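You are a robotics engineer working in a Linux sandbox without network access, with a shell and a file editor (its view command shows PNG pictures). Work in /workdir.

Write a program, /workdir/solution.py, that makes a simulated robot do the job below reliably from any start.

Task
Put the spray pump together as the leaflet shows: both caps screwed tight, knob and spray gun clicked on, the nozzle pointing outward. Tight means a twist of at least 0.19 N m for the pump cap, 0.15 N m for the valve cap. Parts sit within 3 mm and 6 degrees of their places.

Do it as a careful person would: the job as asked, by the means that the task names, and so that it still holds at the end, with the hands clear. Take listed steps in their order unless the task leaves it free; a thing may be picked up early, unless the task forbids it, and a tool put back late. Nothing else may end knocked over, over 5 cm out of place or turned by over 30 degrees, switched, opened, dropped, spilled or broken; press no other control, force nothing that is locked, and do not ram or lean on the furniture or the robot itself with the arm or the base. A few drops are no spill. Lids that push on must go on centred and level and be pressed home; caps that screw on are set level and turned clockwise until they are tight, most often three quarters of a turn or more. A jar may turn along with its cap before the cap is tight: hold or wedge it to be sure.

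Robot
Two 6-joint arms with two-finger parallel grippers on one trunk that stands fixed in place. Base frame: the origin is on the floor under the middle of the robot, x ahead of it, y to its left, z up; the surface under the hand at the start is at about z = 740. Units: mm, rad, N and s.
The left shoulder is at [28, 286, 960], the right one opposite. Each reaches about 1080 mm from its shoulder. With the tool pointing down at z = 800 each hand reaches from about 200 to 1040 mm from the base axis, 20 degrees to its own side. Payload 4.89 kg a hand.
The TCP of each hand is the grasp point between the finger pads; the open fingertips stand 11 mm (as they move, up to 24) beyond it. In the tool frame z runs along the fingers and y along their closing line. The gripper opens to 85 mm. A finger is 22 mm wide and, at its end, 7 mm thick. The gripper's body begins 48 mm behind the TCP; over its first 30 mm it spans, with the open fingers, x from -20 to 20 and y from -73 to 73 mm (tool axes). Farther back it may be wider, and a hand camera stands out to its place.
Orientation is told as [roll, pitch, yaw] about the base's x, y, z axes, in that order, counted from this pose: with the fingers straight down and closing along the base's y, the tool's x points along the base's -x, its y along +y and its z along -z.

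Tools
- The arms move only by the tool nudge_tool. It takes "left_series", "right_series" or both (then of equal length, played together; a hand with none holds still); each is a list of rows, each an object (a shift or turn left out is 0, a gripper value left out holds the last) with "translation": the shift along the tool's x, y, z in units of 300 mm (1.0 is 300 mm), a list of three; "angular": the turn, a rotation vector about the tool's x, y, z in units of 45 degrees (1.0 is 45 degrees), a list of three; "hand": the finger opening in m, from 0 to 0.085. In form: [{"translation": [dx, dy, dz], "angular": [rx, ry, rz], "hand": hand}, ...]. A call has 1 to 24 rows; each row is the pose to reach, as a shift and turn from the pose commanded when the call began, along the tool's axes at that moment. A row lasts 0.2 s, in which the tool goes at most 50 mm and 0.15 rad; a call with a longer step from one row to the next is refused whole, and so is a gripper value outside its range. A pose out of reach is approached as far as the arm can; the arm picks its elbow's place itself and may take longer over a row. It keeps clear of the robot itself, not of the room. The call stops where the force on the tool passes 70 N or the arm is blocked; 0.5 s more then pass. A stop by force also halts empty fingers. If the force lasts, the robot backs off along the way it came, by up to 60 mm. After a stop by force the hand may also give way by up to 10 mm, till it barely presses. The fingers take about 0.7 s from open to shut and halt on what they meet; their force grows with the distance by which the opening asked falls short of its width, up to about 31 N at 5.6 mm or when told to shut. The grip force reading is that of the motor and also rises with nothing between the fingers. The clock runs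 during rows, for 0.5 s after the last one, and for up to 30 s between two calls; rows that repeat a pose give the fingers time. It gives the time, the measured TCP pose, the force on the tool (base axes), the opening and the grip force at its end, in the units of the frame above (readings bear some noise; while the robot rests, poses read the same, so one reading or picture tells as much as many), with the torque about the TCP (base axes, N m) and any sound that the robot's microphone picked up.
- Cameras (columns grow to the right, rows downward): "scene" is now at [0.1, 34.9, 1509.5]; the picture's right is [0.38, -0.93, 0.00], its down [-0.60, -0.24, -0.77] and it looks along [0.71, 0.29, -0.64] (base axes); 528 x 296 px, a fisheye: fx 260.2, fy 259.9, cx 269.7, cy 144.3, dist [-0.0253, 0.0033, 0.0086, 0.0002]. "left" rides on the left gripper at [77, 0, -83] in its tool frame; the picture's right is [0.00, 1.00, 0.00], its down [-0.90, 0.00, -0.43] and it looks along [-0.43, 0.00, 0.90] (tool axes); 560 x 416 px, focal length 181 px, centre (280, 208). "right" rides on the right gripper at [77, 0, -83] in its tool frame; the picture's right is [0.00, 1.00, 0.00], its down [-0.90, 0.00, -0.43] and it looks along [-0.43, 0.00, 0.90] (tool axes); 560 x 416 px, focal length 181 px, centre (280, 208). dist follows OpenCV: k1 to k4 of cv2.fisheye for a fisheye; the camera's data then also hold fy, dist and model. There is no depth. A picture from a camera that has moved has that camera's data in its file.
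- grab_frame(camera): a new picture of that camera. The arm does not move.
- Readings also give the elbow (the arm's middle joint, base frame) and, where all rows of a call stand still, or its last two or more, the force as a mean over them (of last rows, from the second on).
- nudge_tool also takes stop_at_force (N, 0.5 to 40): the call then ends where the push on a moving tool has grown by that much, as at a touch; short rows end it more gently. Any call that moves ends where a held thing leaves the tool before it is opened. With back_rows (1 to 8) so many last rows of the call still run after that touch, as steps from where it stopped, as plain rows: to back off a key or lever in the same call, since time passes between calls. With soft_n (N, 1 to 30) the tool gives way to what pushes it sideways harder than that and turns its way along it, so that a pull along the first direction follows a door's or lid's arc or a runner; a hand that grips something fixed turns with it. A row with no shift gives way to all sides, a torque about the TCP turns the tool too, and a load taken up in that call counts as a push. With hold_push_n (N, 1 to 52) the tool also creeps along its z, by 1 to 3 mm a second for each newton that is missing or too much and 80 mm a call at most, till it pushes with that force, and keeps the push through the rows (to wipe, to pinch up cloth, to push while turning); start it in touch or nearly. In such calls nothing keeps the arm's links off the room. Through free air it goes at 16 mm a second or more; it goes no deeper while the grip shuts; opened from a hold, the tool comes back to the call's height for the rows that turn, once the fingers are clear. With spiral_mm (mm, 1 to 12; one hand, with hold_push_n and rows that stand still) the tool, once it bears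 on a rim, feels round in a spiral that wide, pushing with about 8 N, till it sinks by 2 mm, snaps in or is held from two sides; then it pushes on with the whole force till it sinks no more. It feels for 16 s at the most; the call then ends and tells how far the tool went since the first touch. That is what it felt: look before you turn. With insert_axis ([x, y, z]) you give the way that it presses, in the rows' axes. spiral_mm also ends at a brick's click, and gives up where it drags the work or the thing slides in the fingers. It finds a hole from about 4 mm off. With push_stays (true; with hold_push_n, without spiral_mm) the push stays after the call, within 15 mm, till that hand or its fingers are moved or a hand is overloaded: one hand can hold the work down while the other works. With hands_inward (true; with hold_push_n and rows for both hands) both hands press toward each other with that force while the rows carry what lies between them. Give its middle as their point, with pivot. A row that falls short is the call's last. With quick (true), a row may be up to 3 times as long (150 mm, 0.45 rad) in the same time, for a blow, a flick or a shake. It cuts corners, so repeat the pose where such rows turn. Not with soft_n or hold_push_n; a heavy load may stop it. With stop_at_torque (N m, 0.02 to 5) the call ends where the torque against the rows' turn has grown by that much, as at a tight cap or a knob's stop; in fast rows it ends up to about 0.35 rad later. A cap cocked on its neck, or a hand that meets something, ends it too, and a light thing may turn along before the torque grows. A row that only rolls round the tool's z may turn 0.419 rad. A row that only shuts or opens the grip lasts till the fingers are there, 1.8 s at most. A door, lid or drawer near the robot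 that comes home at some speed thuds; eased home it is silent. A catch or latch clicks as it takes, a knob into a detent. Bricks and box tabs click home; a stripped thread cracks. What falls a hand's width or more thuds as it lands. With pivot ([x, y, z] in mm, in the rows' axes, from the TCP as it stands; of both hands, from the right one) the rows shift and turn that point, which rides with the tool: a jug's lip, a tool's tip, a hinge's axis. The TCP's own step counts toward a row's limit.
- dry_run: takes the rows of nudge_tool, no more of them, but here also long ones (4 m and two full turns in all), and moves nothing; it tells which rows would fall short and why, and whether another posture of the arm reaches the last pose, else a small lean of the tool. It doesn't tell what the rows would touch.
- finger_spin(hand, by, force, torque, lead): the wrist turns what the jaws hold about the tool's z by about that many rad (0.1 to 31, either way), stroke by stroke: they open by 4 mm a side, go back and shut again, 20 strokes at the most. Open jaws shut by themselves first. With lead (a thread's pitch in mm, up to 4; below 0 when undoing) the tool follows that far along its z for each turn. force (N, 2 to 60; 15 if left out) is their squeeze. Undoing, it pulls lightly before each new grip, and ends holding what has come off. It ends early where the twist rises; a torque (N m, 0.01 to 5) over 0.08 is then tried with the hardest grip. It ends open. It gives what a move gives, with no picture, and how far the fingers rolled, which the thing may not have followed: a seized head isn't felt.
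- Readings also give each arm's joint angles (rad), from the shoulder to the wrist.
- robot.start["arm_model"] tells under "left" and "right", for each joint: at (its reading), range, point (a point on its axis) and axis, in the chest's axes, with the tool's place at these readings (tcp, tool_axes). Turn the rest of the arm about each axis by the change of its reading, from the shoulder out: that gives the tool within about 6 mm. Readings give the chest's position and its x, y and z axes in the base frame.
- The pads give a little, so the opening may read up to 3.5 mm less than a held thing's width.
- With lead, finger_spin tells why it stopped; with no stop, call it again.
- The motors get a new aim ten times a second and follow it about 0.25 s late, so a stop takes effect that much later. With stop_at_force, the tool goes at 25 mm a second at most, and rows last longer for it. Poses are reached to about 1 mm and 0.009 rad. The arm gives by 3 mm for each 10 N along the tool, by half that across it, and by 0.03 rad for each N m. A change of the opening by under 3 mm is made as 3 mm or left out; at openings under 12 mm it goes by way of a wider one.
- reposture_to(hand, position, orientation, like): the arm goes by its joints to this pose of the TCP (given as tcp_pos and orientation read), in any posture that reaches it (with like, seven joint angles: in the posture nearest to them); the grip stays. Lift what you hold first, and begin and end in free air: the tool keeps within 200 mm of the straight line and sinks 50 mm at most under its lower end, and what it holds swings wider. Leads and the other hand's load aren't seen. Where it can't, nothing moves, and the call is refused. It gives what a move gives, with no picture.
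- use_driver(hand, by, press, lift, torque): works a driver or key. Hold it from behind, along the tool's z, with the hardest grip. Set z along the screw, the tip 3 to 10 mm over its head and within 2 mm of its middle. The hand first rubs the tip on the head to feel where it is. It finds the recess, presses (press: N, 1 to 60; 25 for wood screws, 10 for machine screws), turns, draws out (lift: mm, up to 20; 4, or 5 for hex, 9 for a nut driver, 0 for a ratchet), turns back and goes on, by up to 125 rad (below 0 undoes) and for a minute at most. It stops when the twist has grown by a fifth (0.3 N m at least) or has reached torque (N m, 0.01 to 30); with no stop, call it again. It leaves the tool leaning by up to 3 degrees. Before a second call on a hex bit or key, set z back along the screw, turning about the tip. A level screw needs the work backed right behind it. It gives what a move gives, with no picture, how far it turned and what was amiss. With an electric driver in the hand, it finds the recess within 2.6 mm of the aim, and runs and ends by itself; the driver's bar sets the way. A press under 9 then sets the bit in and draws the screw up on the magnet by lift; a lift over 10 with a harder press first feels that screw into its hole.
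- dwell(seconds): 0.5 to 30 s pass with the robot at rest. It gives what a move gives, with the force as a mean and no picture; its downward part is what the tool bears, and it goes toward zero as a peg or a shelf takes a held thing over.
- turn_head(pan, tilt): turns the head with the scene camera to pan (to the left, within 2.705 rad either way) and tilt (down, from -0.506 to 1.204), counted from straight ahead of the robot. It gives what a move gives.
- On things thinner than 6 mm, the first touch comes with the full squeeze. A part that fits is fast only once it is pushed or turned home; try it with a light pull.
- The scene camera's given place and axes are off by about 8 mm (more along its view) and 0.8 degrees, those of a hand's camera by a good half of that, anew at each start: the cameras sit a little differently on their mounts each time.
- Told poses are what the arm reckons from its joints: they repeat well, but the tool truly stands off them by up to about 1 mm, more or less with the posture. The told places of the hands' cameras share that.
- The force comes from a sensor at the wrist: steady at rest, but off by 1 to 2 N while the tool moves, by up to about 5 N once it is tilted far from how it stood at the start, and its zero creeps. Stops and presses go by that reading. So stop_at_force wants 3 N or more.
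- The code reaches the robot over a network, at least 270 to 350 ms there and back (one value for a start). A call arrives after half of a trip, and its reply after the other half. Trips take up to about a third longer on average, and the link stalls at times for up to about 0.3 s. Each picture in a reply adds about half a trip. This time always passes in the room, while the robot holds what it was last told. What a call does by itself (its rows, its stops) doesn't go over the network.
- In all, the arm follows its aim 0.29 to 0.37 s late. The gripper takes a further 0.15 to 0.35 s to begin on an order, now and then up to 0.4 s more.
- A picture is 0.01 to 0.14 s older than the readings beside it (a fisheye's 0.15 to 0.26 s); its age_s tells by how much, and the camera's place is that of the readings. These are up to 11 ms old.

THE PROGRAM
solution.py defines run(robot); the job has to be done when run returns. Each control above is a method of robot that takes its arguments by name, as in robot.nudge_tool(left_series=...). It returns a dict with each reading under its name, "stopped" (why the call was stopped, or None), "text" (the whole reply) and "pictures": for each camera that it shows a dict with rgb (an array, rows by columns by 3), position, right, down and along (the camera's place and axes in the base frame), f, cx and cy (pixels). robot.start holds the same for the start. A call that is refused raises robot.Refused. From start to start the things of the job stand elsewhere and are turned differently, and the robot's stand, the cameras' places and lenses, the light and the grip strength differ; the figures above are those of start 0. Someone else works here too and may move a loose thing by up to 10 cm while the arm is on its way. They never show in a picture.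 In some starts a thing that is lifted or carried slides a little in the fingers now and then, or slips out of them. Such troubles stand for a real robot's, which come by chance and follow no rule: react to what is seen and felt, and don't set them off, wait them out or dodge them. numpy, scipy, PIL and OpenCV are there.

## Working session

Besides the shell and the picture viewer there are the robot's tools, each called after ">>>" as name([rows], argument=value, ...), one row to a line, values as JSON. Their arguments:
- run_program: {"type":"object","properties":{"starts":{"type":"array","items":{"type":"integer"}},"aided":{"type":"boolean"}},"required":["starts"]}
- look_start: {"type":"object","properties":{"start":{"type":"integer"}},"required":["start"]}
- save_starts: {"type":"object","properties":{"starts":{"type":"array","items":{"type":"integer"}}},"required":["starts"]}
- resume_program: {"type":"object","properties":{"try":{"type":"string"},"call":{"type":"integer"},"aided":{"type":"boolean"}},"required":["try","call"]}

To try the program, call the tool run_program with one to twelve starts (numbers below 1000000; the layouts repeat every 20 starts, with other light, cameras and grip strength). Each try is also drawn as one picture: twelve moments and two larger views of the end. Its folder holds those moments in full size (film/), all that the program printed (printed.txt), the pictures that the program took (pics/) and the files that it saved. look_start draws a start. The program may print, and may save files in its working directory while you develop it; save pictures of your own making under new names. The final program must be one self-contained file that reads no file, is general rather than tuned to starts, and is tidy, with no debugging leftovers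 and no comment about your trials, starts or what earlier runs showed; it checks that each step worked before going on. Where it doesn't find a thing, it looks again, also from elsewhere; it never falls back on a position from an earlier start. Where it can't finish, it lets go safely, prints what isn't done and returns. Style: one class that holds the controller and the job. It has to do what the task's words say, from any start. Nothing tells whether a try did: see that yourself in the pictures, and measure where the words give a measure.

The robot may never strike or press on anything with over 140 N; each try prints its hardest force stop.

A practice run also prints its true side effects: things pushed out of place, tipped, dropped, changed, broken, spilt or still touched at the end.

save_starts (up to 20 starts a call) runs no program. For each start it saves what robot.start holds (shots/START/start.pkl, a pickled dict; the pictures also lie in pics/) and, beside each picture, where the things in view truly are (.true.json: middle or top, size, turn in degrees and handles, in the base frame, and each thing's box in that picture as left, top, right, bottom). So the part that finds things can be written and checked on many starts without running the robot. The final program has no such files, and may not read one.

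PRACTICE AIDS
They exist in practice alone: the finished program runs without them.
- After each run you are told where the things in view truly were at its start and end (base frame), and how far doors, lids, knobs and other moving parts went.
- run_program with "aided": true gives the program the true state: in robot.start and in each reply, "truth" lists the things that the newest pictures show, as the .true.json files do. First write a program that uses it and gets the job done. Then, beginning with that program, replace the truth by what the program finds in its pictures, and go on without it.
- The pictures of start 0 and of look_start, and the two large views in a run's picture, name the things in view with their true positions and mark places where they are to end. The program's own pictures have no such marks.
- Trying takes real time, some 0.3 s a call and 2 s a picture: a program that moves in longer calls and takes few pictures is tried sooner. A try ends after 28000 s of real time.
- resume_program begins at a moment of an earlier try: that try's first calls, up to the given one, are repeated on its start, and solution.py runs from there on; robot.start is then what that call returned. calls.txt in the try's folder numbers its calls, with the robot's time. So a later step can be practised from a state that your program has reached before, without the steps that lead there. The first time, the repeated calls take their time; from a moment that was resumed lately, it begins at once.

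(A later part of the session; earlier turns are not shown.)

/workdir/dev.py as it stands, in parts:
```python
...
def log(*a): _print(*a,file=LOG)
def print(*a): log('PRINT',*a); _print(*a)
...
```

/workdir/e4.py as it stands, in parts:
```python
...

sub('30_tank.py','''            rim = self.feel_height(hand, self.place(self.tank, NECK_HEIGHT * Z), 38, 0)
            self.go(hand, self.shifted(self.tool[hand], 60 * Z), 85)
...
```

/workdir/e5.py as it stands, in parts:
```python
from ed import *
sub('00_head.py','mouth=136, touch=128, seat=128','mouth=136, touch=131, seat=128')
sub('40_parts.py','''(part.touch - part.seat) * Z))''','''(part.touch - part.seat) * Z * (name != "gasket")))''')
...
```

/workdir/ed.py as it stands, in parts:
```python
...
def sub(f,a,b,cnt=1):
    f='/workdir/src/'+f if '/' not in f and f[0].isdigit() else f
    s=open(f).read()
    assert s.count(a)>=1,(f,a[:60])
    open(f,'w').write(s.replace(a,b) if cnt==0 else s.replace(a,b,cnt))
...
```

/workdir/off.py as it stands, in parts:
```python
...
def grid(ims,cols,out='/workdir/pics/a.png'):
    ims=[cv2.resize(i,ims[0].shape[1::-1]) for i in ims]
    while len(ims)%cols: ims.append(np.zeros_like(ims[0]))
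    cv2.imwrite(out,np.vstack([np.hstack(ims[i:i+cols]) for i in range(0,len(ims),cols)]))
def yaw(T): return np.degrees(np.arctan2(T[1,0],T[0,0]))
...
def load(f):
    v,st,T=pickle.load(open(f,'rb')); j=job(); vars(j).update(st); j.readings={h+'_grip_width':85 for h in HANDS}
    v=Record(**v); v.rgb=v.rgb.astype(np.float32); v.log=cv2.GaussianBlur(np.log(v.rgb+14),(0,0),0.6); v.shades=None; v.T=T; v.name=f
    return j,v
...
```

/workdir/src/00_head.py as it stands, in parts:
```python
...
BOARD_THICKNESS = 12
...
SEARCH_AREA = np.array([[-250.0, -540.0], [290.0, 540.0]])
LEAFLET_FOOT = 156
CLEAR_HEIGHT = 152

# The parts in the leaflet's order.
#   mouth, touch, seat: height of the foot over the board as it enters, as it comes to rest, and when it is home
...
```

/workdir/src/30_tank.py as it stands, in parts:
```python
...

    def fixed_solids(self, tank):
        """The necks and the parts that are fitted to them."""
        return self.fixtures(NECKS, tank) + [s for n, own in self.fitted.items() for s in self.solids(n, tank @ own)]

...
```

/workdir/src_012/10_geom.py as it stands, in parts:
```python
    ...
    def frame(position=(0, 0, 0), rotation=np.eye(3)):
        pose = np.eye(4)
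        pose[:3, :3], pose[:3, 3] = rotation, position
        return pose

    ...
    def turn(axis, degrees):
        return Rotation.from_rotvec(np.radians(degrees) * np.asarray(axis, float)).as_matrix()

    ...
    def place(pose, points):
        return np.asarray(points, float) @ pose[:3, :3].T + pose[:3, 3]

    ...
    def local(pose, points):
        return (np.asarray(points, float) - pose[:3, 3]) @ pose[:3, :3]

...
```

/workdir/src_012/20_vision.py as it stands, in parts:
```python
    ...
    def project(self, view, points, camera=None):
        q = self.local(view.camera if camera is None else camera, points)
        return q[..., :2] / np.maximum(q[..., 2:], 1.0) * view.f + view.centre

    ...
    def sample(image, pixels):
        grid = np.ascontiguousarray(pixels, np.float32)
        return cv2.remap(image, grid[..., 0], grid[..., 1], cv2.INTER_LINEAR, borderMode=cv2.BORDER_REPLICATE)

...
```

```bash
cd /workdir && cat src/50_motion.py src/60_grasp.py | tail -c +29001; cat src/70_job.py
```

```text
    # ---------------------------------------------------------------- fitting the parts

    def mouth_xy(self, name):
        """Where the neck, or the last part that stands up from it, takes the named part."""
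        below = {"piston": "barrel", "pump cap": "piston", "knob": "piston"}.get(name)
        if below is None:
            return self.seat(name)[:2, 3]
        return self.place(self.tank @ self.fitted[below], PARTS[below].length * Z)[:2]

    def plan_seating(self):
        """The turn about its own axis in which the held part goes home with the most room for the hand."""
        name, hand, own = self.held.name, self.held.hand, np.linalg.inv(self.held.pose)
        points, boxes = self.obstacles(hand), self.approach_boxes(self.opening(hand), self.opening(hand) + 12)
        points = points[np.linalg.norm((points - self.seat(name)[:3, 3])[:, :2], axis=1) > 26]

        def merit(rotation):
            tool = self.frame(self.seat(name)[:3, 3], rotation) @ own
            return min(self.clearance(hand, tool, boxes, points), 10) - 0.01 * abs(self.arm(hand, tool).twist)

        turns = [self.seat(name)[:3, :3] @ self.turn(Z, spin) for spin in range(0, 1 if name == "spray gun" else 360, 10)]
        return max(turns, key=merit)

    def carry(self, goal):
        """Takes the held part to a pose, round the tank rather than over its necks."""
        hand = self.held.hand
        tool = goal @ np.linalg.inv(self.held.pose)
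        here, there = (self.local(self.tank, p[:3, 3]) for p in (self.tool[hand] @ self.held.pose, goal))
        if abs(here[1] - there[1]) > 60 and (here[1] - there[1]) * there[1] <= 0:
            aside = self.tank[:3, 0] * (95 if here[0] > 60 else -105)
            self.travel(hand, self.raised(self.shifted(tool, aside), self.bulk(hand)))
        self.travel(hand, tool)

    def insert(self):
        """Lowers the held part into or onto its neck until it rests there."""
        name, hand = self.held.name, self.held.hand
        part, floor = PARTS[name], self.tank[2, 3]
        rotation = self.plan_seating()
        slack = min((part.mouth - part.touch) / 2, 7)

        def tool_at(height):
            return self.frame((*self.mouth_xy(name), floor + height), rotation) @ np.linalg.inv(self.held.pose)

        def foot(tool):
            return (tool @ self.held.pose)[2, 3] - floor

        self.carry(self.frame((*self.mouth_xy(name), floor + part.mouth + 22), rotation))
        for attempt in range(3):
            for _ in range(3):
                view = self.look(hand)
                slid = self.measure_held(view, attempt > 0)
                self.follow_tank([view], self.solids(name, view.tool @ self.held.pose))
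                if not slid:
                    break
                self.go(hand, tool_at(part.mouth + 22), stride=12)
            self.aim(hand, tool_at(part.mouth + 8), self.held.pose[:3, 3])
            for _ in range(3):
                self.feel(hand, self.shifted(self.tool[hand], (part.touch - 5 - foot(self.tool[hand])) * Z), 5, 4)
                before = foot(self.tool[hand])
                if before < part.touch + 2.5:
                    return
                if foot(self.press(hand, 9, spiral_mm=3 + attempt)) > before - 1.5:
                    break
            if foot(self.tool[hand]) < part.touch + slack:
                return
            self.go(hand, self.shifted(self.tool[hand], (part.mouth + 22 - foot(self.tool[hand])) * Z), stride=12)
        raise RuntimeError("it does not go in")

    def click_on(self):
        """Turns the held part the right way round on its neck, pushes until it clicks and lets go."""
        name, hand = self.held.name, self.held.hand
        self.engaged.add(name)
        pose = self.tool[hand] @ self.held.pose
        error = self.nozzle_error(name, pose)
        if abs(error) > 2:
            self.move(hand, self.swung(self.tool[hand], self.turn(Z, -error), pose[:3, 3]), stop_at_torque=0.3)
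        for force in (22, 32, 42):
            if not self.clicked:
                self.press(hand, force)
        self.release()
        if not self.clicked:
            raise RuntimeError("it did not click")

    def release(self):
        """Lets go of the held part and lifts the hand clear of it."""
        name, hand = self.held.name, self.held.hand
        self.loose[name], self.held = self.tool[hand] @ self.held.pose, None
        self.set_opening(hand, self.opening(hand) + (7 if name == "gasket" else 12))
        top = self.skin(self.solids(name, self.loose[name]), 200)[:, 2].max()
        self.go(hand, self.raised(self.tool[hand], self.bulk(hand), top + 15 - self.tank[2, 3]), stride=12)

    def sound_out(self, name, height):
        """Feels whether a part sits on its neck with its foot at that height; pushes a loose fit home."""
        hand, part = self.active_hand(), PARTS[name]
        pose = self.frame((*self.mouth_xy(name), self.tank[2, 3] + height), self.seat(name)[:3, :3])
        top, yaw = self.place(pose, part.length * Z), self.arm(hand, self.tool[hand]).yaw
        self.loose[name] = pose
        if np.linalg.norm(self.tool[hand][:2, 3] - top[:2]) > 30:
            self.travel(hand, self.upright_tool(top + 65 * Z, yaw))
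        rise = self.feel_rise(hand, top, part.probe, yaw)
        if 1.2 < rise < 9 and not hasattr(part, "tight"):
            self.press(hand, 12)
            rise = self.feel_rise(hand, top, part.probe, yaw)
        self.go(hand, self.shifted(self.tool[hand], 30 * Z), stride=12)
        self.loose[name] = self.shifted(pose, max(rise, 0) * Z)
        return rise

    def check_height(self, name, height):
        rise = self.sound_out(name, height)
        if not -3 < rise < HEIGHT_SLACK + (height > PARTS[name].seat):
            self.felt[name] = rise
            self.doubtful.add(name)
            raise RuntimeError("it stands too high" if rise > 0 else "it is not in its place")

    def inspect(self, name):
        """Looks from two sides at a part that is home; returns its pose."""
        hand, part = self.active_hand(), PARTS[name]
        pose = self.loose[name] = self.frame((*self.mouth_xy(name), self.seat(name)[2, 3]), self.seat(name)[:3, :3])
        above = self.place(pose, (part.length + 50) * Z)
        above[2] = max(above[2], self.skin(self.fixed_solids(self.tank), 200)[:, 2].max() + 35)
        arm, views = self.arm(hand, self.tool[hand]), []
        for yaw in (arm.yaw, arm.yaw - 100 * (1 if arm.twist > 0 else -1)):
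            self.travel(hand, self.upright_tool(above, yaw), 85)
            views.append(self.look(hand))
        self.follow_tank(views, self.solids(name, pose))
        others, felt, best = self.surroundings(name), hasattr(part, "probe"), Record(support=-1)
        for rise, spin in [(0, 0)] if felt else product((0, 4, 8, 13), (0, -12, 12)):
            start = self.frame((*self.mouth_xy(name), pose[2, 3] + rise), self.turn(Z, spin) @ pose[:3, :3])
            found, support = self.fit(lambda p: self.solids(name, p), start, views,
                                      (0.8, 0.8, 0.3 if felt else 2, 0.7, 0.7, 8),
                                      pivot=self.place(start, part.length * Z), others=others)
            if support > best.support + 0.01:
                best = Record(support=support, pose=found)
        colour, flipped = (self.agreement(name, p, views, others)[0] for p in (best.pose, self.flipped(name, pose)))
        if flipped > colour + 0.25:
            self.loose[name] = self.flipped(name, pose)
            raise RuntimeError("it is upside down")
        if felt:
            return best.pose if best.support > 0.45 and self.is_home(name, best.pose) else pose
        self.loose[name] = best.pose
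        if (best.support < 0.45 or colour < 0.2 or not self.is_home(name, best.pose)
                or abs(self.nozzle_error(name, best.pose)) > NOZZLE_SLACK):
            self.doubtful.add(name)
            raise RuntimeError("it does not sit in its place")
        return best.pose

    def grip_cap(self, name):
        """Grips a cap that sits on its neck, with the tool's axis on the neck's."""
        hand, part = self.active_hand(), PARTS[name]
        width, tips, _ = part.top
        foot = np.r_[self.seat(name)[:2, 3], self.loose[name][2, 3]]
        grip = self.upright_tool(foot + (tips + self.fingertip(width)) * Z, self.arm(hand, self.tool[hand]).yaw)
        self.travel(hand, self.shifted(grip, (part.length - tips + 12) * Z), width + 14)
        self.aim(hand, self.shifted(grip, (part.length - tips + 6) * Z), np.zeros(3))
        self.feel(hand, grip, 4)
        self.set_opening(hand, 0)
        if abs(self.opening(hand) - width) > 3:
            raise RuntimeError("the fingers missed it")
        return hand

    def screw(self, name):
        """Turns a cap that rests on its neck until it is tight; takes it off again if it jams on the way."""
        hand, part = self.grip_cap(name), PARTS[name]
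        width, tips, _ = part.top
        self.press(hand, 6)
        self.engaged.add(name)
        for _ in range(4):
            reply = self.call("finger_spin", hand=hand, by=8.0, force=20, torque=TIGHT_MARGIN * part.tight,
                              lead=part.pitch)
            if "torque" in (reply["stopped"] or ""):
                break
        twist = self.tighten(hand, TIGHT_MARGIN * part.tight)
        self.set_opening(hand, width + 12)
        self.go(hand, self.shifted(self.tool[hand], (part.length - tips + 12) * Z), stride=12)
        rise = self.sound_out(name, part.seat)
        if rise > HEIGHT_SLACK:
            self.unscrew(name)
            raise RuntimeError("it has not gone all the way down")
        if rise < -3:
            self.engaged.discard(name)
            self.doubtful.add(name)
            raise RuntimeError("it has come off")
        if twist < 1.3 * part.tight:
            raise RuntimeError("it is not tight")

    def tighten(self, hand, torque):
        """Twists a cap on in small steps with the hardest grip; returns the most torque that it bore at rest."""
        zero, most = self.call("dwell", seconds=0.5)[f"{hand}_ft_torque"][2], 0.0
        self.set_opening(hand, 0)
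        for _ in range(15):
            reply = self.nudge(hand, [{"angular": [0, 0, degrees / 45]} for degrees in (0.6, 1.2, 1.8, 1.8, 1.8)])
            most = max(most, reply[f"{hand}_ft_torque"][2] - zero)
            if most >= torque:
                break
        return most

    def unscrew(self, name):
        hand, part = self.grip_cap(name), PARTS[name]
        for _ in range(3):
            self.call("finger_spin", hand=hand, by=-7.0, force=30, lead=-part.pitch)
            if self.opening(hand) < part.top[0] + 2:
                grip = self.grip(name, "top", 0, 0)
                self.engaged.discard(name)
                self.loose.pop(name)
                self.take(name, hand, grip, self.tool[hand] @ np.linalg.inv(grip.tool))
                return

    def set_down(self):
        """Puts the held part down on the most open spot of the board, upright or the way it lay."""
        held, hand = self.held, self.held.hand
        self.park(OTHER[hand])
        upward = self.tool[hand][:3, :3] @ held.pose[:3, :3] @ held.upward
        tool = self.swung(self.tool[hand], self.turn(self.unit(np.cross(upward, Z)), self.angle(upward, Z)), np.zeros(3))
        skin = self.skin(self.solids(held.name, tool @ held.pose), 200)
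        low = min(skin[:, 2].min(), self.lowest(tool, self.hand_boxes(self.opening(hand))))
        tool = self.shifted(tool, -np.r_[skin.mean(0)[:2], low])
        boxes, points = self.bulk(hand, self.opening(hand) + 14), self.obstacles(hand)
        nearest = cKDTree(points[points[:, 2] < self.tank[2, 3] + CLEAR_HEIGHT, :2])

        def openness(spot):
            room = min(self.clearance(hand, self.shifted(tool, spot + up * Z), boxes, points) for up in (0, 50, 100))
            return min(nearest.query(spot[:2])[0], 100) + 8 * min(room, 15) - 0.1 * abs(self.local(self.tank, spot)[0] + 20)

        spots = [(x, y * SIDE[hand], 0) for x in range(-110, 71, 30) for y in range(120, 321, 40)]
        goal = self.shifted(tool, max(self.place(self.tank, spots), key=openness))
        self.travel(hand, self.shifted(goal, 20 * Z))
        self.feel(hand, self.shifted(goal, -12 * Z), 4, 3)
        self.release()

    def install(self, name):
        """Fits one part, from wherever it is, and checks the result."""
        part = PARTS[name]
        if name not in self.engaged or hasattr(part, "clicks"):
            self.pick(name)
        if self.held:
            hand, pose = self.held.hand, self.tool[self.held.hand] @ self.held.pose
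            if name not in self.engaged or np.linalg.norm((pose - self.seat(name))[:3, 3]) > 10:
                self.clicked = False
                self.engaged.discard(name)
                self.go(hand, self.raised(self.tool[hand], self.bulk(hand)))
                self.measure_held(self.look(hand))
                if self.held.end == "foot":
                    self.hand_over()
                self.insert()
            if hasattr(part, "clicks"):
                self.click_on()
            else:
                self.release()
        if hasattr(part, "tight"):
            if name not in self.engaged:
                self.check_height(name, part.touch)
            self.screw(name)
        elif hasattr(part, "probe"):
            self.check_height(name, part.seat)
        self.fitted[name] = np.linalg.inv(self.tank) @ self.inspect(name)
        del self.loose[name]
        self.clicked = False

    def recover(self):
        """Frees the hands after a setback; a held part is put down."""
        for hand in HANDS:
            if self.opening(hand) < 80 and not (self.held and self.held.hand == hand):
                self.set_opening(hand, self.opening(hand) + 12)
        for _ in range(3):
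            if self.held:
                self.attempt("putting it down", self.set_down)
        if self.held:
            self.doubtful.add(self.held.name)
            self.release()

    def attempt(self, title, step, *arguments):
        """Runs a step and tells whether it went through."""
        try:
            step(*arguments)
        except self.setbacks as setback:
            print(f"{title}: {setback}")
            return False
        return True

    def prepare(self):
        """Finds the tank and the parts."""
        self.tank = None
        self.go("right", self.upright_tool((560, -430, TABLE_HEIGHT + 350)))
        views = [self.calibrate("left")]
        self.park("left")
        views.append(self.calibrate("right"))
        self.survey(list(PARTS), views)

    def build(self):
        for name in [name for name in PARTS if name not in self.fitted]:
            for _ in range(ATTEMPTS):
                if self.attempt(name, self.install, name):
                    break
                self.attempt("freeing the hands", self.recover)
            else:
                return

    def assemble(self):
        if any(self.attempt("looking round", self.prepare) for _ in range(3)):
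            self.build()
            for hand in HANDS:
                self.attempt("clearing away", self.park, hand)
        left = [name for name in PARTS if name not in self.fitted]
        print("Not done: " + ", ".join(left) if left else "The spray pump is put together.")


def run(robot):
    PumpAssembly(robot).assemble()
```

```bash
cd /workdir && cat dev.py off.py ed.py lg.sh v5.py build.py
```

```text
import pickle, traceback, time, os
np.set_printoptions(precision=1, suppress=True, linewidth=170)
TN={'relief valve':'relief valve','valve cap':'valve cap','gasket':'neck gasket','barrel':'pump barrel','piston':'pump piston','pump cap':'pump cap','knob':'pump knob','suction tube':'suction tube','spray gun':'spray gun'}
LOG=open('log.txt','w',buffering=1); _print=print
def log(*a): _print(*a,file=LOG)
def print(*a): log('PRINT',*a); _print(*a)
class Spy:
    def __init__(s,r): s.r=r; s.start=r.start; s.Refused=r.Refused; s.T={}; s.n=0; s.clock=r.start['clock']; s.up(r.start)
    def up(s,r):
        for t in r.get('truth') or []: s.T[t['name']]=t
        s.clock=r.get('clock',s.clock)
    def __getattr__(s,k):
        def f(**a):
            s.n+=1
            try: r=getattr(s.r,k)(**a)
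            except s.Refused as e: log('  REFUSED',s.n,k,e); raise
            s.up(r); st=r.get('stopped')
            if st and 'changed by as much' not in st: log('  !!',s.n,s.clock,st[:160])
            for l in r['text'].split('\n'):
                if l.startswith('heard') or 'short' in l or 'spiral' in l or 'rolled' in l or 'first touch' in l: log('  !!',s.n,s.clock,l[:200])
            return r
        return f
class Dev(PumpAssembly):
    def err(s,n,pose):
        t=s.robot.T.get(TN[n])
        if t is None or pose is None: return ''
        c=s.place(pose,[18.5,0,30.5]) if n=='spray gun' else s.middle(n,pose)
        return f"err {c-t['centre']} tilt {s.angle(pose[:3,2],Z):.1f}/{t['tilt']}"+(f" yaw {np.degrees(np.arctan2(pose[1,0],pose[0,0])):.1f}/{t['yaw']}" if n=='spray gun' else '')
    def say(s,*a): log(f'[{s.robot.n} {s.robot.clock:.0f}s]',*a)
    def state(s): return {k:v for k,v in vars(s).items() if k not in('robot','readings','setbacks')}
    def look(s,hand):
        v=super().look(hand); who=traceback.extract_stack()[-2].name
        pickle.dump(({**vars(v),'rgb':v.rgb.astype(np.uint8),'log':None},s.state(),dict(s.robot.T)),open(f'{s.robot.n:04d}_{who}.pkl','wb')); return v
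    def calibrate(s,h):
        v=super().calibrate(h); t=s.robot.T.get('pump tank')
        s.say('cal',h,s.tank[:3,3]-(np.r_[t['centre'][:2],752] if t else 0),'yaw %.2f'%np.degrees(np.arctan2(s.tank[1,0],s.tank[0,0])),s.mount[h][:3,3]); return v
    def search(s,n,views,th,last=None):
        t=time.process_time(); b=super().search(n,views,th,last)
        s.say(' search',n,len(views),'merit %.2f'%b.merit,'%.2f %.2f'%(b.colour,b.support) if b.pose is not None else 'NONE',s.local(s.tank,b.pose[:3,3]) if b.pose is not None else '',s.err(n,b.pose),'%.1fs'%(time.process_time()-t)); return b
    def plan_grasp(s,n,sh):
        p=super().plan_grasp(n,sh); a=s.arm(p.hand,s.loose[n]@p.own); s.say(' plan',n,p.hand,p.grip.end,p.grip.lean,'yaw %.0f'%a.yaw,a.lean,'room %.1f'%p.room,'open',p.opening); return p
    def stands_still(s,n,p,v):
        r=super().stands_still(n,p,v)
        if not r: s.say(' REPLAN',n,len(v))
        return r
    def take(s,n,h,g,pose):
        super().take(n,h,g,pose); s.inhand=s.local(s.tool[h],s.robot.T[TN[n]]['centre']) if s.robot.T else None; s.say(' take',n,h,'w',s.opening(h),s.held.pose[:3,3],s.err(n,s.tool[h]@s.held.pose))
    def measure_held(s,v,*a):
        o=s.held.pose; b=super().measure_held(v,*a)
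        if not s.robot.T: s.say(' held',s.held.name,'SLID' if b else '',(s.held.pose-o)[:3,3]); return b
        t=s.robot.T.get(TN[s.held.name]); now=s.local(v.tool,t['centre']); d=now-s.inhand; s.inhand=now
        s.say(' held',s.held.name,'SLID' if b else '','TRUESLIDE' if np.linalg.norm(d)>2.2 else '',d,'w',v.opening,'d',(s.held.pose-o)[:3,3],'%.1f'%s.angle(o[:3,2],s.held.pose[:3,2]),s.err(s.held.name,v.tool@s.held.pose)); return b
    def plan_handover(s):
        t=time.process_time(); p=super().plan_handover(); h=s.held.hand; a=s.arm(OTHER[h],p.pose@p.grip.tool); b=s.arm(h,p.pose@np.linalg.inv(s.held.pose))
        s.say(' handover',s.local(s.tank,p.pose[:3,3]),'cost %.1f'%p.cost,p.grip.lean,p.grip.tool[:3,3],'giver',b.lean,'%.0f'%b.twist,'taker',a.lean,'%.0f'%a.twist,'%.1fs'%(time.process_time()-t)); return p
    def feel(s,h,g,*a):
        r=super().feel(h,g,*a)
        if s.held and s.held.hand==h:
            t=s.robot.T.get(TN[s.held.name],{}); s.say(' feel',r,'foot',s.local(s.tank,(s.tool[h]@s.held.pose)[:3,3]),'F',s.readings[h+'_wrist_force'],t.get('foot_top_z'))
        elif r: s.say(' touch',(s.tool[h]-g)[:3,3],'F',s.readings[h+'_wrist_force'])
        return r
    def press(s,h,f,**k):
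        r=super().press(h,f,**k); s.say(' press',f,k,s.local(s.tank,(r@s.held.pose)[:3,3]) if s.held else '','F',s.readings[h+'_wrist_force']); return r
    def follow_tank(s,v,o=()):
        a=s.tank; super().follow_tank(v,o); s.q=(0,0); t=s.robot.T.get('pump tank'); s.say(' tank d',(s.tank-a)[:2,3],'err',s.tank[:2,3]-t['centre'][:2] if t else '','yaw %.1f'%np.degrees(np.arctan2(s.tank[1,0],s.tank[0,0])))
    def feel_rise(s,*a):
        r=super().feel_rise(*a); s.say(' rise %.1f'%r,s.next_part()); return r
    def tighten(s,*a):
        n=s.robot.n; r=super().tighten(*a); s.say(' TIGHT %.2f'%r,s.next_part(),s.robot.n-n-2); return r
    def nudge(s,h,rows,**k):
        if s.held and s.held.hand==h and getattr(s,'fuse',None) is not None and not k and 'translation' in rows[0]:
            if s.fuse<len(rows):
                rows=rows[:s.fuse+3]; rows[s.fuse]['hand']=min(s.opening(h)+25,85)/1000; s.fuse=None
                super().nudge(h,rows); s.say(' DROP',s.held.name,s.local(s.tank,(s.tool[h]@s.held.pose)[:3,3])); return super().nudge(h,[{'hand':0}])
            s.fuse-=len(rows)
        return super().nudge(h,rows,**k)
    def carry(s,goal):
        n=s.held.name; s.dropped=getattr(s,'dropped',set())
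        if n not in s.dropped and RNG.random()<DROP.get(n,0):
            d=np.linalg.norm((goal-s.tool[s.held.hand]@s.held.pose)[:3,3]); s.fuse=int(RNG.uniform(0,d/24+2))
        s.dropped.add(n)
        try: super().carry(goal)
        finally: s.fuse=None
    def set_down(s):
        s.say(' SETDOWN',s.held.name,s.held.end); super().set_down()
    def inspect(s,n):
        try: return super().inspect(n)
        finally: s.say(' inspect',n,s.local(s.tank,s.loose[n][:3,3]),s.err(n,s.loose[n]),s.robot.T.get(TN[n],{}).get('foot_top_z'),'%.2f %.2f'%(getattr(s,'q',(0,0))))
    def fit(s,*a,**k):
        r=super().fit(*a,**k); s.q=(max(r[1],getattr(s,'q',(0,0))[0]),0); return r
    def agreement(s,*a,**k):
        r=super().agreement(*a,**k); s.q=(getattr(s,'q',(0,0))[0],r[0]); return r
    def has_left(s,n,v):
        r=super().has_left(n,v)
        if r: s.say(' GONE',n,s.err(n,s.loose[n]))
        return r
    def install(s,n):
        s.say('INSTALL',n); pickle.dump(s.state(),open(f'state_{s.robot.n:04d}.pkl','wb'))
        try: super().install(n)
        except Exception:
            log('   '+' < '.join(f'{f.name}:{f.lineno}' for f in traceback.extract_tb(__import__('sys').exc_info()[2])[::-1])); raise
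DROP={}; SEED=0; STATE=None
def run(robot):
    global RNG
    RNG=np.random.default_rng(SEED+int(robot.start["pictures"]["left"]["rgb"].sum())%100000)
    j=Dev(Spy(robot))
    try:
        if STATE:
            vars(j).update({k:v for k,v in pickle.loads(STATE).items() if k not in('tool',)}); j.prepare=lambda:None
        j.assemble()
    except Exception: log(traceback.format_exc()); _print(traceback.format_exc()[-600:])
    j.say('END')
import build,pickle,glob,time,numpy as np,cv2,os
np.set_printoptions(precision=2,suppress=True,linewidth=170)
exec(compile(build.source(),'src','exec'),globals())
def job():
    j=PumpAssembly.__new__(PumpAssembly); j.mount={h:np.eye(4) for h in HANDS}; j.tank=None; j.loose={}; j.fitted={}; j.doubtful=set(); j.held=None; j.misses=[]; j.felt={}; j.engaged=set(); j.white={h:None for h in HANDS}; return j
def oldviews(j,pat):
    out=[]
    for f in sorted(glob.glob(pat)):
        p,pose,r,T=pickle.load(open(f,'rb')); h=os.path.basename(f).split('_')[1]
        v=j.make_view(h,p,j.frame(*pose),r[h+'_grip_width']); v.T=T; v.name=f; out.append(v)
    return out
def draw(j,v,solids,half=60,sc=4,others=(),text=''):
    _,uv,_=j.contour(v,solids,others)
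    c=j.project(v,np.mean([j.place(s[2],[0,0,s[0][:,1].mean()]) for s in solids],0)).round().astype(int).clip(0,[559,415])
    im=cv2.copyMakeBorder(v.rgb[...,::-1].astype(np.uint8),300,300,300,300,0)[c[1]+300-half:c[1]+300+half,c[0]+300-half:c[0]+300+half]
    im=cv2.resize(im,None,fx=sc,fy=sc,interpolation=cv2.INTER_CUBIC); im=(255*(im/255.)**0.7).astype(np.uint8)
    for u in (uv-c+half+.5)*sc-.5: cv2.circle(im,(int(u[0]*16),int(u[1]*16)),14,(0,255,0),-1,cv2.LINE_AA,4)
    im=cv2.rotate(im,cv2.ROTATE_180); cv2.putText(im,text,(3,14),0,0.45,(0,255,255),1); return im
def grid(ims,cols,out='/workdir/pics/a.png'):
    ims=[cv2.resize(i,ims[0].shape[1::-1]) for i in ims]
    while len(ims)%cols: ims.append(np.zeros_like(ims[0]))
    cv2.imwrite(out,np.vstack([np.hstack(ims[i:i+cols]) for i in range(0,len(ims),cols)]))
def yaw(T): return np.degrees(np.arctan2(T[1,0],T[0,0]))
def six(T): return np.r_[T[:3,3],Rotation.from_matrix(T[:3,:3]).as_rotvec(degrees=True)]
TN={'relief valve':'relief valve','valve cap':'valve cap','gasket':'neck gasket','barrel':'pump barrel','piston':'pump piston','pump cap':'pump cap','knob':'pump knob','suction tube':'suction tube','spray gun':'spray gun'}
def truepose(j,n,T):
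    t=T[TN[n]]; c=np.array(t['centre'],float)
    if n=='spray gun':
        a=np.radians(t['yaw']); x=np.array([np.cos(a),np.sin(a),0]); z=np.array([np.sin(a),-np.cos(a),0]); R=np.array([x,np.cross(z,x),z]).T@j.turn(Z,-12)
        p=c-18.5*x-30.5*z; p[2]=752+15.5; return j.frame(p,R)
    if t['tilt']>3: return None
    return j.frame([c[0],c[1],t['foot_top_z'][0]])
def caljob(s):
    j=job(); j.mount,j.tank=pickle.load(open('/workdir/cal9.pkl','rb'))[s]; return j
def load(f):
    v,st,T=pickle.load(open(f,'rb')); j=job(); vars(j).update(st); j.readings={h+'_grip_width':85 for h in HANDS}
    v=Record(**v); v.rgb=v.rgb.astype(np.float32); v.log=cv2.GaussianBlur(np.log(v.rgb+14),(0,0),0.6); v.shades=None; v.T=T; v.name=f
    return j,v
def loadall(run,pat):
    r=[load(f) for f in sorted(glob.glob(f'/workdir/runs/{run}/{pat}.pkl'))]
    j=r[-1][0]
    for _,v in r: v.camera=v.told@j.mount[v.hand]
    return j,[v for _,v in r]
def crop(j,v,p,half=40,sc=5,img=None):
    c=j.project(v,np.array(p,float)).round().astype(int).clip(0,[559,415])
    im=v.rgb[...,::-1].astype(np.uint8) if img is None else np.dstack([np.uint8(img*255)]*3) if img.ndim==2 else np.uint8(img*255)
    im=cv2.copyMakeBorder(im,300,300,300,300,0)[c[1]+300-half:c[1]+300+half,c[0]+300-half:c[0]+300+half]
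    im=cv2.resize(im,None,fx=sc,fy=sc,interpolation=cv2.INTER_CUBIC)
    if img is None: im=(255*(im/255.)**0.7).astype(np.uint8)
    return cv2.rotate(im,cv2.ROTATE_180)
import re
def sub(f,a,b,cnt=1):
    f='/workdir/src/'+f if '/' not in f and f[0].isdigit() else f
    s=open(f).read()
    assert s.count(a)>=1,(f,a[:60])
    open(f,'w').write(s.replace(a,b) if cnt==0 else s.replace(a,b,cnt))
def method(name,new):
    import glob
    for f in sorted(glob.glob('/workdir/src/[0-9]*.py')):
        s=open(f).read()
        m=re.search(r'(    @staticmethod\n)?    def '+name+r'\(.*?(?=\n    (?:def |@static|# ---)|\n\ndef |\Z)',s,re.S)
        if m:
            open(f,'w').write(s[:m.start()]+(new.strip('\n')+'\n' if new.strip() else '')+s[m.end()+(0 if new.strip() else 1):]); return
    assert 0,name
#!/bin/bash
# lg.sh run from to : compact log between call numbers
python3 - "$@" <<'PY'
import sys,re
run,a,b=sys.argv[1],int(sys.argv[2]),int(sys.argv[3]); skip=sys.argv[4] if len(sys.argv)>4 else 'tank d|INSTALL|rolled'
n=0
for l in open(f'/workdir/runs/{run}/log.txt'):
    m=re.match(r'\[(\d+) |  !! (\d+) ',l)
    if m: n=int(m[1] or m[2])
    if a<=n<=b and not re.search(skip,l) and not re.match(r'   \w+:\d+ <',l):
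        l=re.sub(r'\[(\d+) \d+s\] +',r'\1 ',l); l=re.sub(r' +',' ',l).replace('[ ','[').replace(' ]',']').replace('relief ','').replace('suction ','').replace('spray ','')
        print(l.rstrip()[:150])
PY
from off import *
ims=[]
for run,k in (('015_start2',3),('015_start11',7),('015_start7',3),('015_start0',2),('015_start16',7),('015_start5',3)):
    f=sorted(glob.glob(f'runs/{run}/*_survey.pkl'))[k]; j,v=load(f)
    ims.append(cv2.resize(cv2.rotate(v.rgb[...,::-1].astype(np.uint8),cv2.ROTATE_180),None,fx=0.8,fy=0.8,interpolation=cv2.INTER_AREA))
grid(ims,3); print(v.T['spray pump leaflet'])
import glob,sys
def source():
    fs=sorted(glob.glob('/workdir/src/[0-9]*.py'))
    return ''.join(open(f).read() for f in fs)
if __name__=='__main__':
    s=source()
    if len(sys.argv)>1: s+='\n\n'+''.join(open(f).read() for f in sys.argv[1:])
    open('/workdir/solution.py','w').write(s)
```

```bash
cd /workdir && sed -i 's/_survey.pkl/_look_from.pkl/' v5.py && python3 v5.py
```

```text
{'name': 'spray pump leaflet', 'centre': [939.0, -9.0, 873.0], 'size': [420.0, 193.0, 265.0], 'yaw': -78.0, 'tilt': 0, 'foot_top_z': [740.0, 1005.0]}
```

View /workdir/pics/a.png

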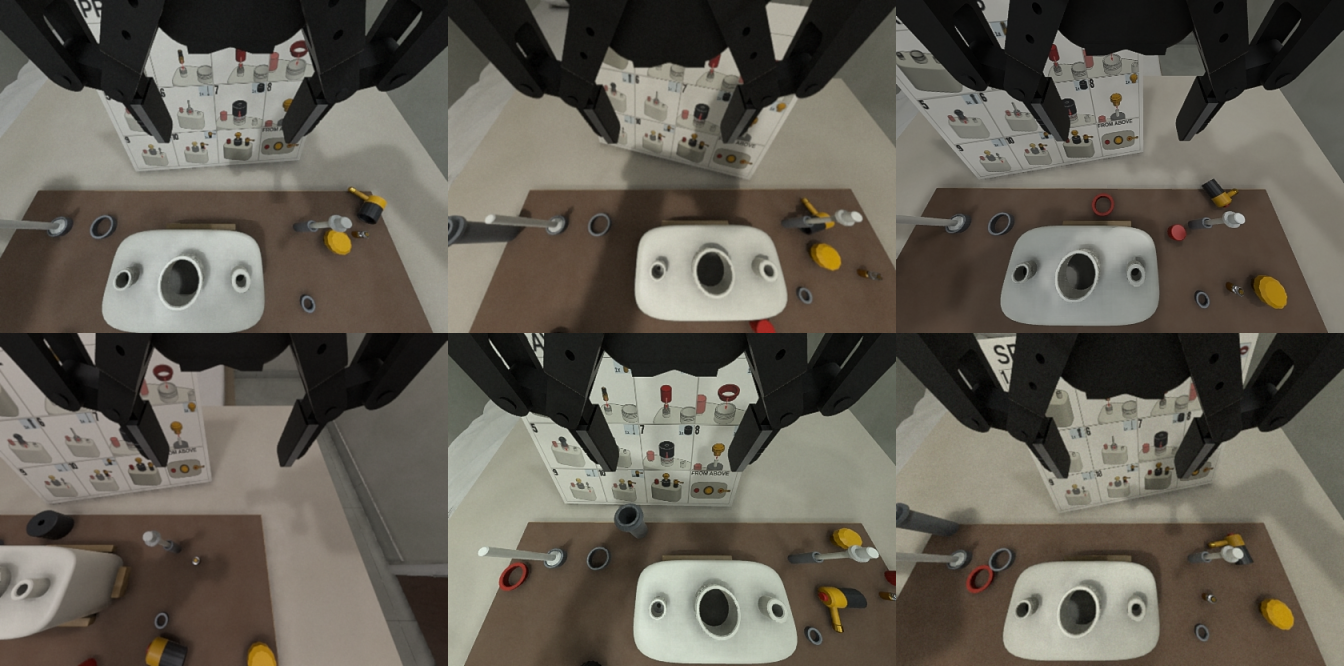

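```bash
cd /workdir && cat > v6.py <<'E'
from off import *
ims=[]
def leaf(j,T):
    t=T['spray pump leaflet']; R=j.turn(Z,t['yaw']+90); c=np.array([*t['centre'][:2],740.])
    return j.frame(c-96.5*R[:,0],R@j.turn(Y,27))
if __name__=='__main__':
  for run,k in (('015_start2',3),('015_start11',7),('015_start7',3),('015_start0',2)):
    f=sorted(glob.glob(f'runs/{run}/*_look_from.pkl'))[k]; j,v=load(f); L=leaf(j,v.T)
    print(j.local(j.tank,L[:3,3]),yaw(L)-yaw(j.tank))
    # rectify the leaflet's plane
    z,y=np.mgrid[320:-40:-1,250:-250:-1]
    px=j.project(v,j.place(L,np.stack([0*y,y,z],-1)))
    im=j.sample(v.rgb,px)[...,::-1].clip(0,255).astype(np.uint8).copy()
    for yy in (-210,0,210): 
        for zz in (0,100,200,297): cv2.circle(im,(250-yy,320-zz),2,(0,255,0),-1)
    ims.append(im)
  grid(ims,2)
E
python3 v6.py
```

```text
[205.52 -35.69 -12.6 ] 4.649687412278564
[221.99  51.54 -12.3 ] -15.967771124272415
[202.37  96.56 -11.9 ] 11.056559186148077
[201.71 -58.77 -12.1 ] 9.277672123141953
```

View /workdir/pics/a.png

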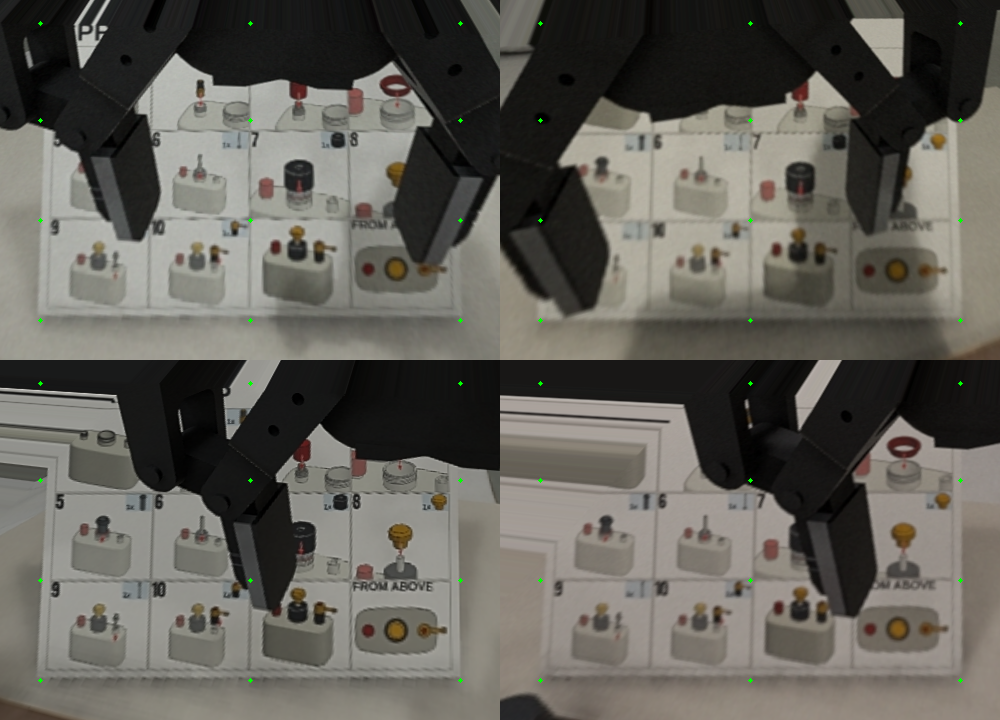

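```bash
cd /workdir && ls runs | tr '\n' ' ' && cat > e7.py <<'E'
from ed import *
sub('30_tank.py','''    def fixed_solids(self''','''    def find_leaflet(self, views):
        """Lays the grid of the leaflet's panels on the dark lines that the views show behind the board."""
        grid = np.array([(0, y, z) for y in range(-195, 200, 15) for z in (13, 101, 189)]
                        + [(0, y, z) for y in (-201, -100, 0, 100, 201) for z in range(20, 190, 12)], float)
        lines = [np.minimum(cv2.morphologyEx(view.log.mean(2), cv2.MORPH_BLACKHAT, np.ones((5, 5))), 0.1)
                 for view in views]
        best = (-1.0, np.array([205.0, 0, -BOARD_THICKNESS]), 0.0)
        for depth, width, step, swing, turn in ((75, 150, 3, 22, 1.5), (4, 4, 1, 1.5, 0.5)):
            _, middle, heading = best
            spots = middle + np.mgrid[-depth:depth + 1:step, -width:width + 1:step, :1].reshape(3, -1).T
            for yaw in heading + np.arange(-swing, swing + 0.1, turn):
                points = spots[:, None] + grid @ (self.turn(Z, yaw) @ self.turn(Y, LEAFLET_LEAN)).T
                points = self.place(self.tank, points)
                merit = sum(self.sample(line, self.project(v, points)).mean(1) for v, line in zip(views, lines))
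                if merit.max() > best[0]:
                    best = (float(merit.max()), spots[merit.argmax()], yaw)
        self.leaflet = self.tank @ self.frame(best[1], self.turn(Z, best[2]) @ self.turn(Y, LEAFLET_LEAN))
        return best[0] / len(views)

    def fixed_solids(self''')
sub('00_head.py','LEAFLET_FOOT = 156\n','LEAFLET_FOOT = 156\nLEAFLET_LEAN = 27\nLEAFLET_BOX = [((-2, -214, -5), (12, 214, 300))]\n')
E
python3 e7.py && cat > t12.py <<'E'
from off import *
from v6 import leaf
for run in sorted(glob.glob('runs/01[345]_*')):
    fs=sorted(glob.glob(run+'/*_look_from.pkl')+glob.glob(run+'/*_survey.pkl'))[:8]
    if len(fs)<8: continue
    r=[load(f) for f in fs]; j=r[-1][0]; vs=[v for _,v in r]
    if 'spray pump leaflet' not in vs[-1].T: continue
    t=time.time(); m=j.find_leaflet([vs[k] for k in (0,3,4,7)]); L=leaf(j,vs[-1].T)
    print(run,'%.3f'%m,j.local(j.tank,L[:3,3]),j.local(j.tank,j.leaflet[:3,3])-j.local(j.tank,L[:3,3]),'%.1f'%(yaw(j.leaflet)-yaw(L)),'%.1fs'%(time.time()-t))
E
python3 t12.py
```

```text
002_start1 003_start1 004_start1 005_start1 006_start1 007_start1 008_start2 008_start3 008_start4 008_start5 009_start2 009_start3 009_start4 009_start5 010_start1 011_start1 011_start2 011_start5 011_start6 012_start0 012_start10 012_start11 012_start12 012_start13 012_start18 012_start19 012_start3 012_start4 012_start7 012_start8 012_start9 013_start11 014_start0 014_start1 014_start11 014_start14 014_start15 014_start16 014_start17 014_start18 014_start2 014_start5 014_start6 014_start7 015_start0 015_start1 015_start11 015_start14 015_start15 015_start16 015_start17 015_start18 015_start2 015_start5 015_start6 015_start7 runs/015_start0 0.040 [201.71 -58.77 -12.1 ] [-0.71 -1.23  0.1 ] 0.2 3.3s
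runs/015_start1 0.055 [205.73  46.36 -12.1 ] [-2.73 -0.36  0.1 ] -0.3 3.1s
runs/015_start11 0.035 [221.99  51.54 -12.3 ] [-0.99  0.46  0.3 ] -0.0 2.9s
runs/015_start14 0.040 [204.26  69.5  -11.7 ] [-1.26 -0.5  -0.3 ] -0.4 2.8s
runs/015_start15 0.037 [218.99  94.24 -12.6 ] [-2.99 -1.24  0.6 ] 0.6 2.7s
runs/015_start16 0.043 [186.06 114.31 -11.9 ] [-2.06 -1.31 -0.1 ] -0.1 2.8s
runs/015_start17 0.051 [189.05  61.1  -12.7 ] [-1.05 -0.1   0.7 ] -0.1 2.8s
runs/015_start18 0.050 [199.54  44.56 -12.9 ] [-3.54 -0.56  0.9 ] 0.3 2.8s
runs/015_start2 0.045 [205.52 -35.69 -12.6 ] [-1.52  0.69  0.6 ] -0.1 2.9s
runs/015_start5 0.038 [210.03 -99.55 -11.9 ] [-1.03  0.55 -0.1 ] 0.1 2.8s
runs/015_start6 0.048 [160.49  94.05 -12.3 ] [-1.49 -1.05  0.3 ] 0.2 2.9s
runs/015_start7 0.052 [202.37  96.56 -11.9 ] [-2.37  0.44 -0.1 ] -0.1 2.9s
```

```bash
cd /workdir && grep -n "PRINT\|DROP" runs/015_start5/log.txt | cut -c1-120 | head -30; grep -n "INSTALL" runs/015_start5/log.txt | head; grep -n "PRINT\|DROP\|INSTALL" runs/015_start18/log.txt | cut -c1-120 | head -30
```

```text
59:[140 361s]  DROP gasket [  8.5  69.4 167.9]
61:PRINT gasket: it slipped out of the fingers
83:PRINT gasket: it slipped out of the fingers
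104:PRINT gasket: it stands too high
137:PRINT gasket: it was not found
164:PRINT gasket: it stands too high
182:PRINT gasket: it stands too high
203:PRINT gasket: it stands too high
224:PRINT gasket: it stands too high
225:PRINT Not done: gasket, barrel, piston, pump cap, knob, suction tube, spray gun
19:[51 96s] INSTALL relief valve
32:[78 186s] INSTALL valve cap
52:[127 338s] INSTALL gasket
62:[142 365s] INSTALL gasket
84:[167 426s] INSTALL gasket
105:[201 489s] INSTALL gasket
138:[314 831s] INSTALL gasket
165:[354 962s] INSTALL gasket
183:[386 1034s] INSTALL gasket
204:[420 1113s] INSTALL gasket
18:[51 96s] INSTALL relief valve
25:[63 152s]  DROP relief valve [-104.2 -213.3  152.6]
27:PRINT relief valve: it slipped out of the fingers
28:[65 156s] INSTALL relief valve
46:[111 251s] INSTALL valve cap
53:[123 276s]  DROP valve cap [ 88.8 -13.5 160.9]
55:PRINT valve cap: it slipped out of the fingers
56:[125 280s] INSTALL valve cap
101:PRINT valve cap: it does not go in
104:[197 472s] INSTALL valve cap
126:PRINT valve cap: it does not go in
129:[238 590s] INSTALL valve cap
151:PRINT valve cap: it does not go in
154:[277 706s] INSTALL valve cap
182:PRINT valve cap: it does not go in
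185:[318 824s] INSTALL valve cap
213:PRINT valve cap: it does not go in
216:[362 946s] INSTALL valve cap
244:PRINT valve cap: it does not go in
247:[401 1059s] INSTALL valve cap
269:PRINT valve cap: it does not go in
272:PRINT Not done: valve cap, gasket, barrel, piston, pump cap, knob, suction tube, spray gun
```

```bash
cd /workdir && ./lg.sh 015_start5 140 390 'tank d|INSTALL|rolled|search (piston|suction|knob|spray|barrel|pump)' | head -70
```

```text
 !! 140 361.4 heard: thud
140 DROP gasket [8.5 69.4 167.9]
PRINT gasket: it slipped out of the fingers
146 search gasket 2 merit 0.48 0.54 0.43 [7.6 132.3 0.] err [-1.3 -4. -10.1] tilt 0.0/154 0.8s
146 search gasket 2 merit 0.53 0.72 0.54 [8.2 141.4 20.9] err [-0.7 2. -0.3] tilt 147.5/154 2.7s
146 plan gasket left foot 30 yaw -93 [-2.5 0.1 0.] room 11.5 open 22
148 search gasket 1 merit 0.78 0.88 0.70 [9.7 135.2 -0.] err [0.9 -1.1 -10.1] tilt 0.0/154 0.4s
148 REPLAN gasket 1
148 plan gasket left top 12 yaw 60 [-10.4 6. 0.] room 11.3 open 25.2
150 search gasket 1 merit 0.62 0.90 0.57 [9.1 140.6 18.7] err [0. 1. -2.4] tilt 146.3/154 1.2s
150 REPLAN gasket 1
150 plan gasket left foot 30 yaw -95 [-3.7 0.3 0.] room 13.0 open 22
152 search gasket 1 merit 0.67 0.86 0.69 [10.8 132. 5.4] err [1.2 -1.6 -5.4] tilt 27.4/154 0.2s
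152 REPLAN gasket 1
152 plan gasket left top 0 yaw -73 [-26.2 -7.8 0.] room 11.9 open 25.2
154 search gasket 1 merit 0.67 0.83 0.72 [10.9 130.8 4.2] err [1.3 -2.6 -6.7] tilt 29.6/154 0.2s
156 search gasket 2 merit 0.53 0.81 0.48 [10.3 140.1 22.2] err [0.6 1.4 0.7] tilt 154.4/154 3.1s
156 REPLAN gasket 2
156 plan gasket left foot -30 yaw 16 [-17.2 -21.1 0.] room 11.3 open 22
159 search gasket 1 merit 0.57 0.86 0.53 [10. 139.8 21.3] err [0.3 1. -0.2] tilt 153.3/154 1.3s
161 search gasket 2 merit 0.55 0.85 0.50 [9.6 139.3 21.4] err [0.4 0.7 -0.2] tilt 156.1/154 2.8s
165 take gasket left w 2.4 [2.3 -16.8 20.3] err [2.2 3.4 -1.5] tilt 156.0/151
PRINT gasket: it slipped out of the fingers
171 search gasket 2 merit 0.52 0.59 0.45 [3.2 128.3 -0.] err [-0.7 -2.9 -11.1] tilt 0.0/151 0.8s
171 search gasket 2 merit 0.62 0.86 0.60 [4. 135.7 20.5] err [-0.4 1.4 -1.7] tilt 148.5/151 2.4s
171 plan gasket left foot 30 yaw -114 [-3.8 -6.8 0.] room 9.6 open 22
173 search gasket 1 merit 0.65 0.82 0.68 [6.1 127.8 8.5] err [1.5 -0.9 -3.2] tilt 26.4/151 0.2s
173 REPLAN gasket 1
173 plan gasket left top 0 yaw -74 [-25.3 -7.4 0.] room 8.0 open 25.2
175 search gasket 1 merit 0.77 0.86 0.89 [5.9 125.6 4.5] err [1.5 -2.9 -7.3] tilt 27.9/151 0.2s
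177 search gasket 2 merit 0.57 0.71 0.62 [5.7 126. 5.3] err [1.3 -2.7 -6.4] tilt 25.5/151 2.9s
181 take gasket left w 7.2 [-0.8 -19.2 29.3] err [-1.3 -4.6 -7.4] tilt 25.6/146
183 held gasket SLID [-0.1 -0.4 0.7] w 7.2 d [-5. 0.7 1.5] 2.5 err [1. -8.8 -6.2] tilt 28.2/147
187 held gasket [0.1 -0.3 -0.5] w 7.2 d [0.1 -0.2 -0.7] 0.9 err [3.6 -3.4 -9.4] tilt 1.0/162
189 feel True foot [-0.1 -0.3 132.8] F [-0.2, -0.4, 2.3] [885.0, 916.0]
194 touch [-0.3 0.7 20.2] F [0.0, 0.4, 1.1]
194 rise 8.2 gasket
196 press 12 {} F [-0.2, 0.8, 4.6]
199 touch [-0.5 0.2 19.6] F [0.0, -0.5, 0.8]
199 rise 7.6 gasket
PRINT gasket: it stands too high
205 search gasket 2 merit 0.52 0.70 0.46 [-4.9 3.3 147.9] err [0.6 2.2 -0.2] tilt 180.0/180 1.0s
205 search gasket 2 merit 0.52 0.70 0.46 [-4.9 3.3 147.9] err [0.6 2.2 -0.2] tilt 180.0/180 6.2s
205 plan gasket left foot 30 yaw 45 [-21.2 21.2 0.] room 4.6 open 22
207 search gasket 1 merit 0.51 0.49 0.53 [-1.3 0.9 128.] err [4.1 -0.3 -8.1] tilt 0.0/180 2.5s
207 REPLAN gasket 1
207 plan gasket left top 0 yaw 40 [0. 0. -0.] room 1.4 open 25.2
209 search gasket 1 merit 0.38 0.58 0.25 [-1.8 0.7 128.] err [3.6 -0.5 -8.1] tilt 0.0/180 4.2s
209 REPLAN gasket 1
213 search gasket 2 merit 0.45 0.70 0.48 [-5. 3.3 148.] err [0.4 2.1 -0.1] tilt 180.0/180 1.1s
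213 search gasket 2 merit 0.45 0.70 0.48 [-5. 3.3 148.] err [0.4 2.1 -0.1] tilt 180.0/180 6.5s
213 plan gasket left foot 30 yaw 45 [-21.2 21.2 0.] room 4.7 open 22
215 search gasket 1 merit 0.44 0.52 0.52 [-4.6 3.7 135.9] err [0.9 2.6 -0.2] tilt 0.0/180 2.3s
215 REPLAN gasket 1
219 search gasket 2 merit 0.37 0.71 0.48 [-4.8 3. 147.9] err [0.6 1.9 -0.2] tilt 180.0/180 1.0s
219 search gasket 2 merit 0.37 0.71 0.48 [-4.8 3. 147.9] err [0.6 1.9 -0.2] tilt 180.0/180 6.7s
236 search gasket 10 merit 0.40 0.76 0.49 [-5.4 2.5 148.] err [0.1 1.4 -0.1] tilt 180.0/180 5.3s
236 search gasket 10 merit 0.40 0.76 0.49 [-5.4 2.5 148.] err [0.1 1.4 -0.1] tilt 180.0/180 24.5s
253 search gasket 8 merit 0.45 0.84 0.52 [-6.7 1.5 148.6] err [-1.3 0.4 0.5] tilt 180.0/180 3.8s
253 search gasket 8 merit 0.45 0.84 0.52 [-6.7 1.5 148.6] err [-1.3 0.4 0.5] tilt 180.0/180 20.4s
253 plan gasket left foot 30 yaw -15 [7.8 29. -0.] room 5.1 open 22
255 search gasket 1 merit 0.38 0.69 0.50 [-4.4 1.4 148.5] err [1. 0.3 0.4] tilt 180.0/180 2.1s
255 REPLAN gasket 1
259 search gasket 2 merit 0.29 0.71 0.47 [-4.8 2.9 148.5] err [0.6 1.8 0.4] tilt 180.0/180 1.2s
259 search gasket 2 merit 0.29 0.71 0.47 [-4.8 2.9 148.5] err [0.6 1.8 0.4] tilt 180.0/180 6.6s
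276 search gasket 10 merit 0.30 0.75 0.47 [-6.7 1.4 148.5] err [-1.3 0.4 0.4] tilt 180.0/180 5.1s
276 search gasket 10 merit 0.30 0.75 0.47 [-6.7 1.4 148.5] err [-1.3 0.4 0.4] tilt 180.0/180 24.3s
293 search gasket 8 merit 0.32 0.82 0.46 [-7. 1.4 149.] err [-1.5 0.4 0.9] tilt 180.0/180 3.7s
293 search gasket 8 merit 0.32 0.82 0.46 [-7. 1.4 149.] err [-1.5 0.4 0.9] tilt 180.0/180 20.6s
314 search gasket 10 merit 0.33 0.79 0.49 [-6.4 1.1 148.6] err [-1. -0. 0.5] tilt 180.0/180 3.9s
```

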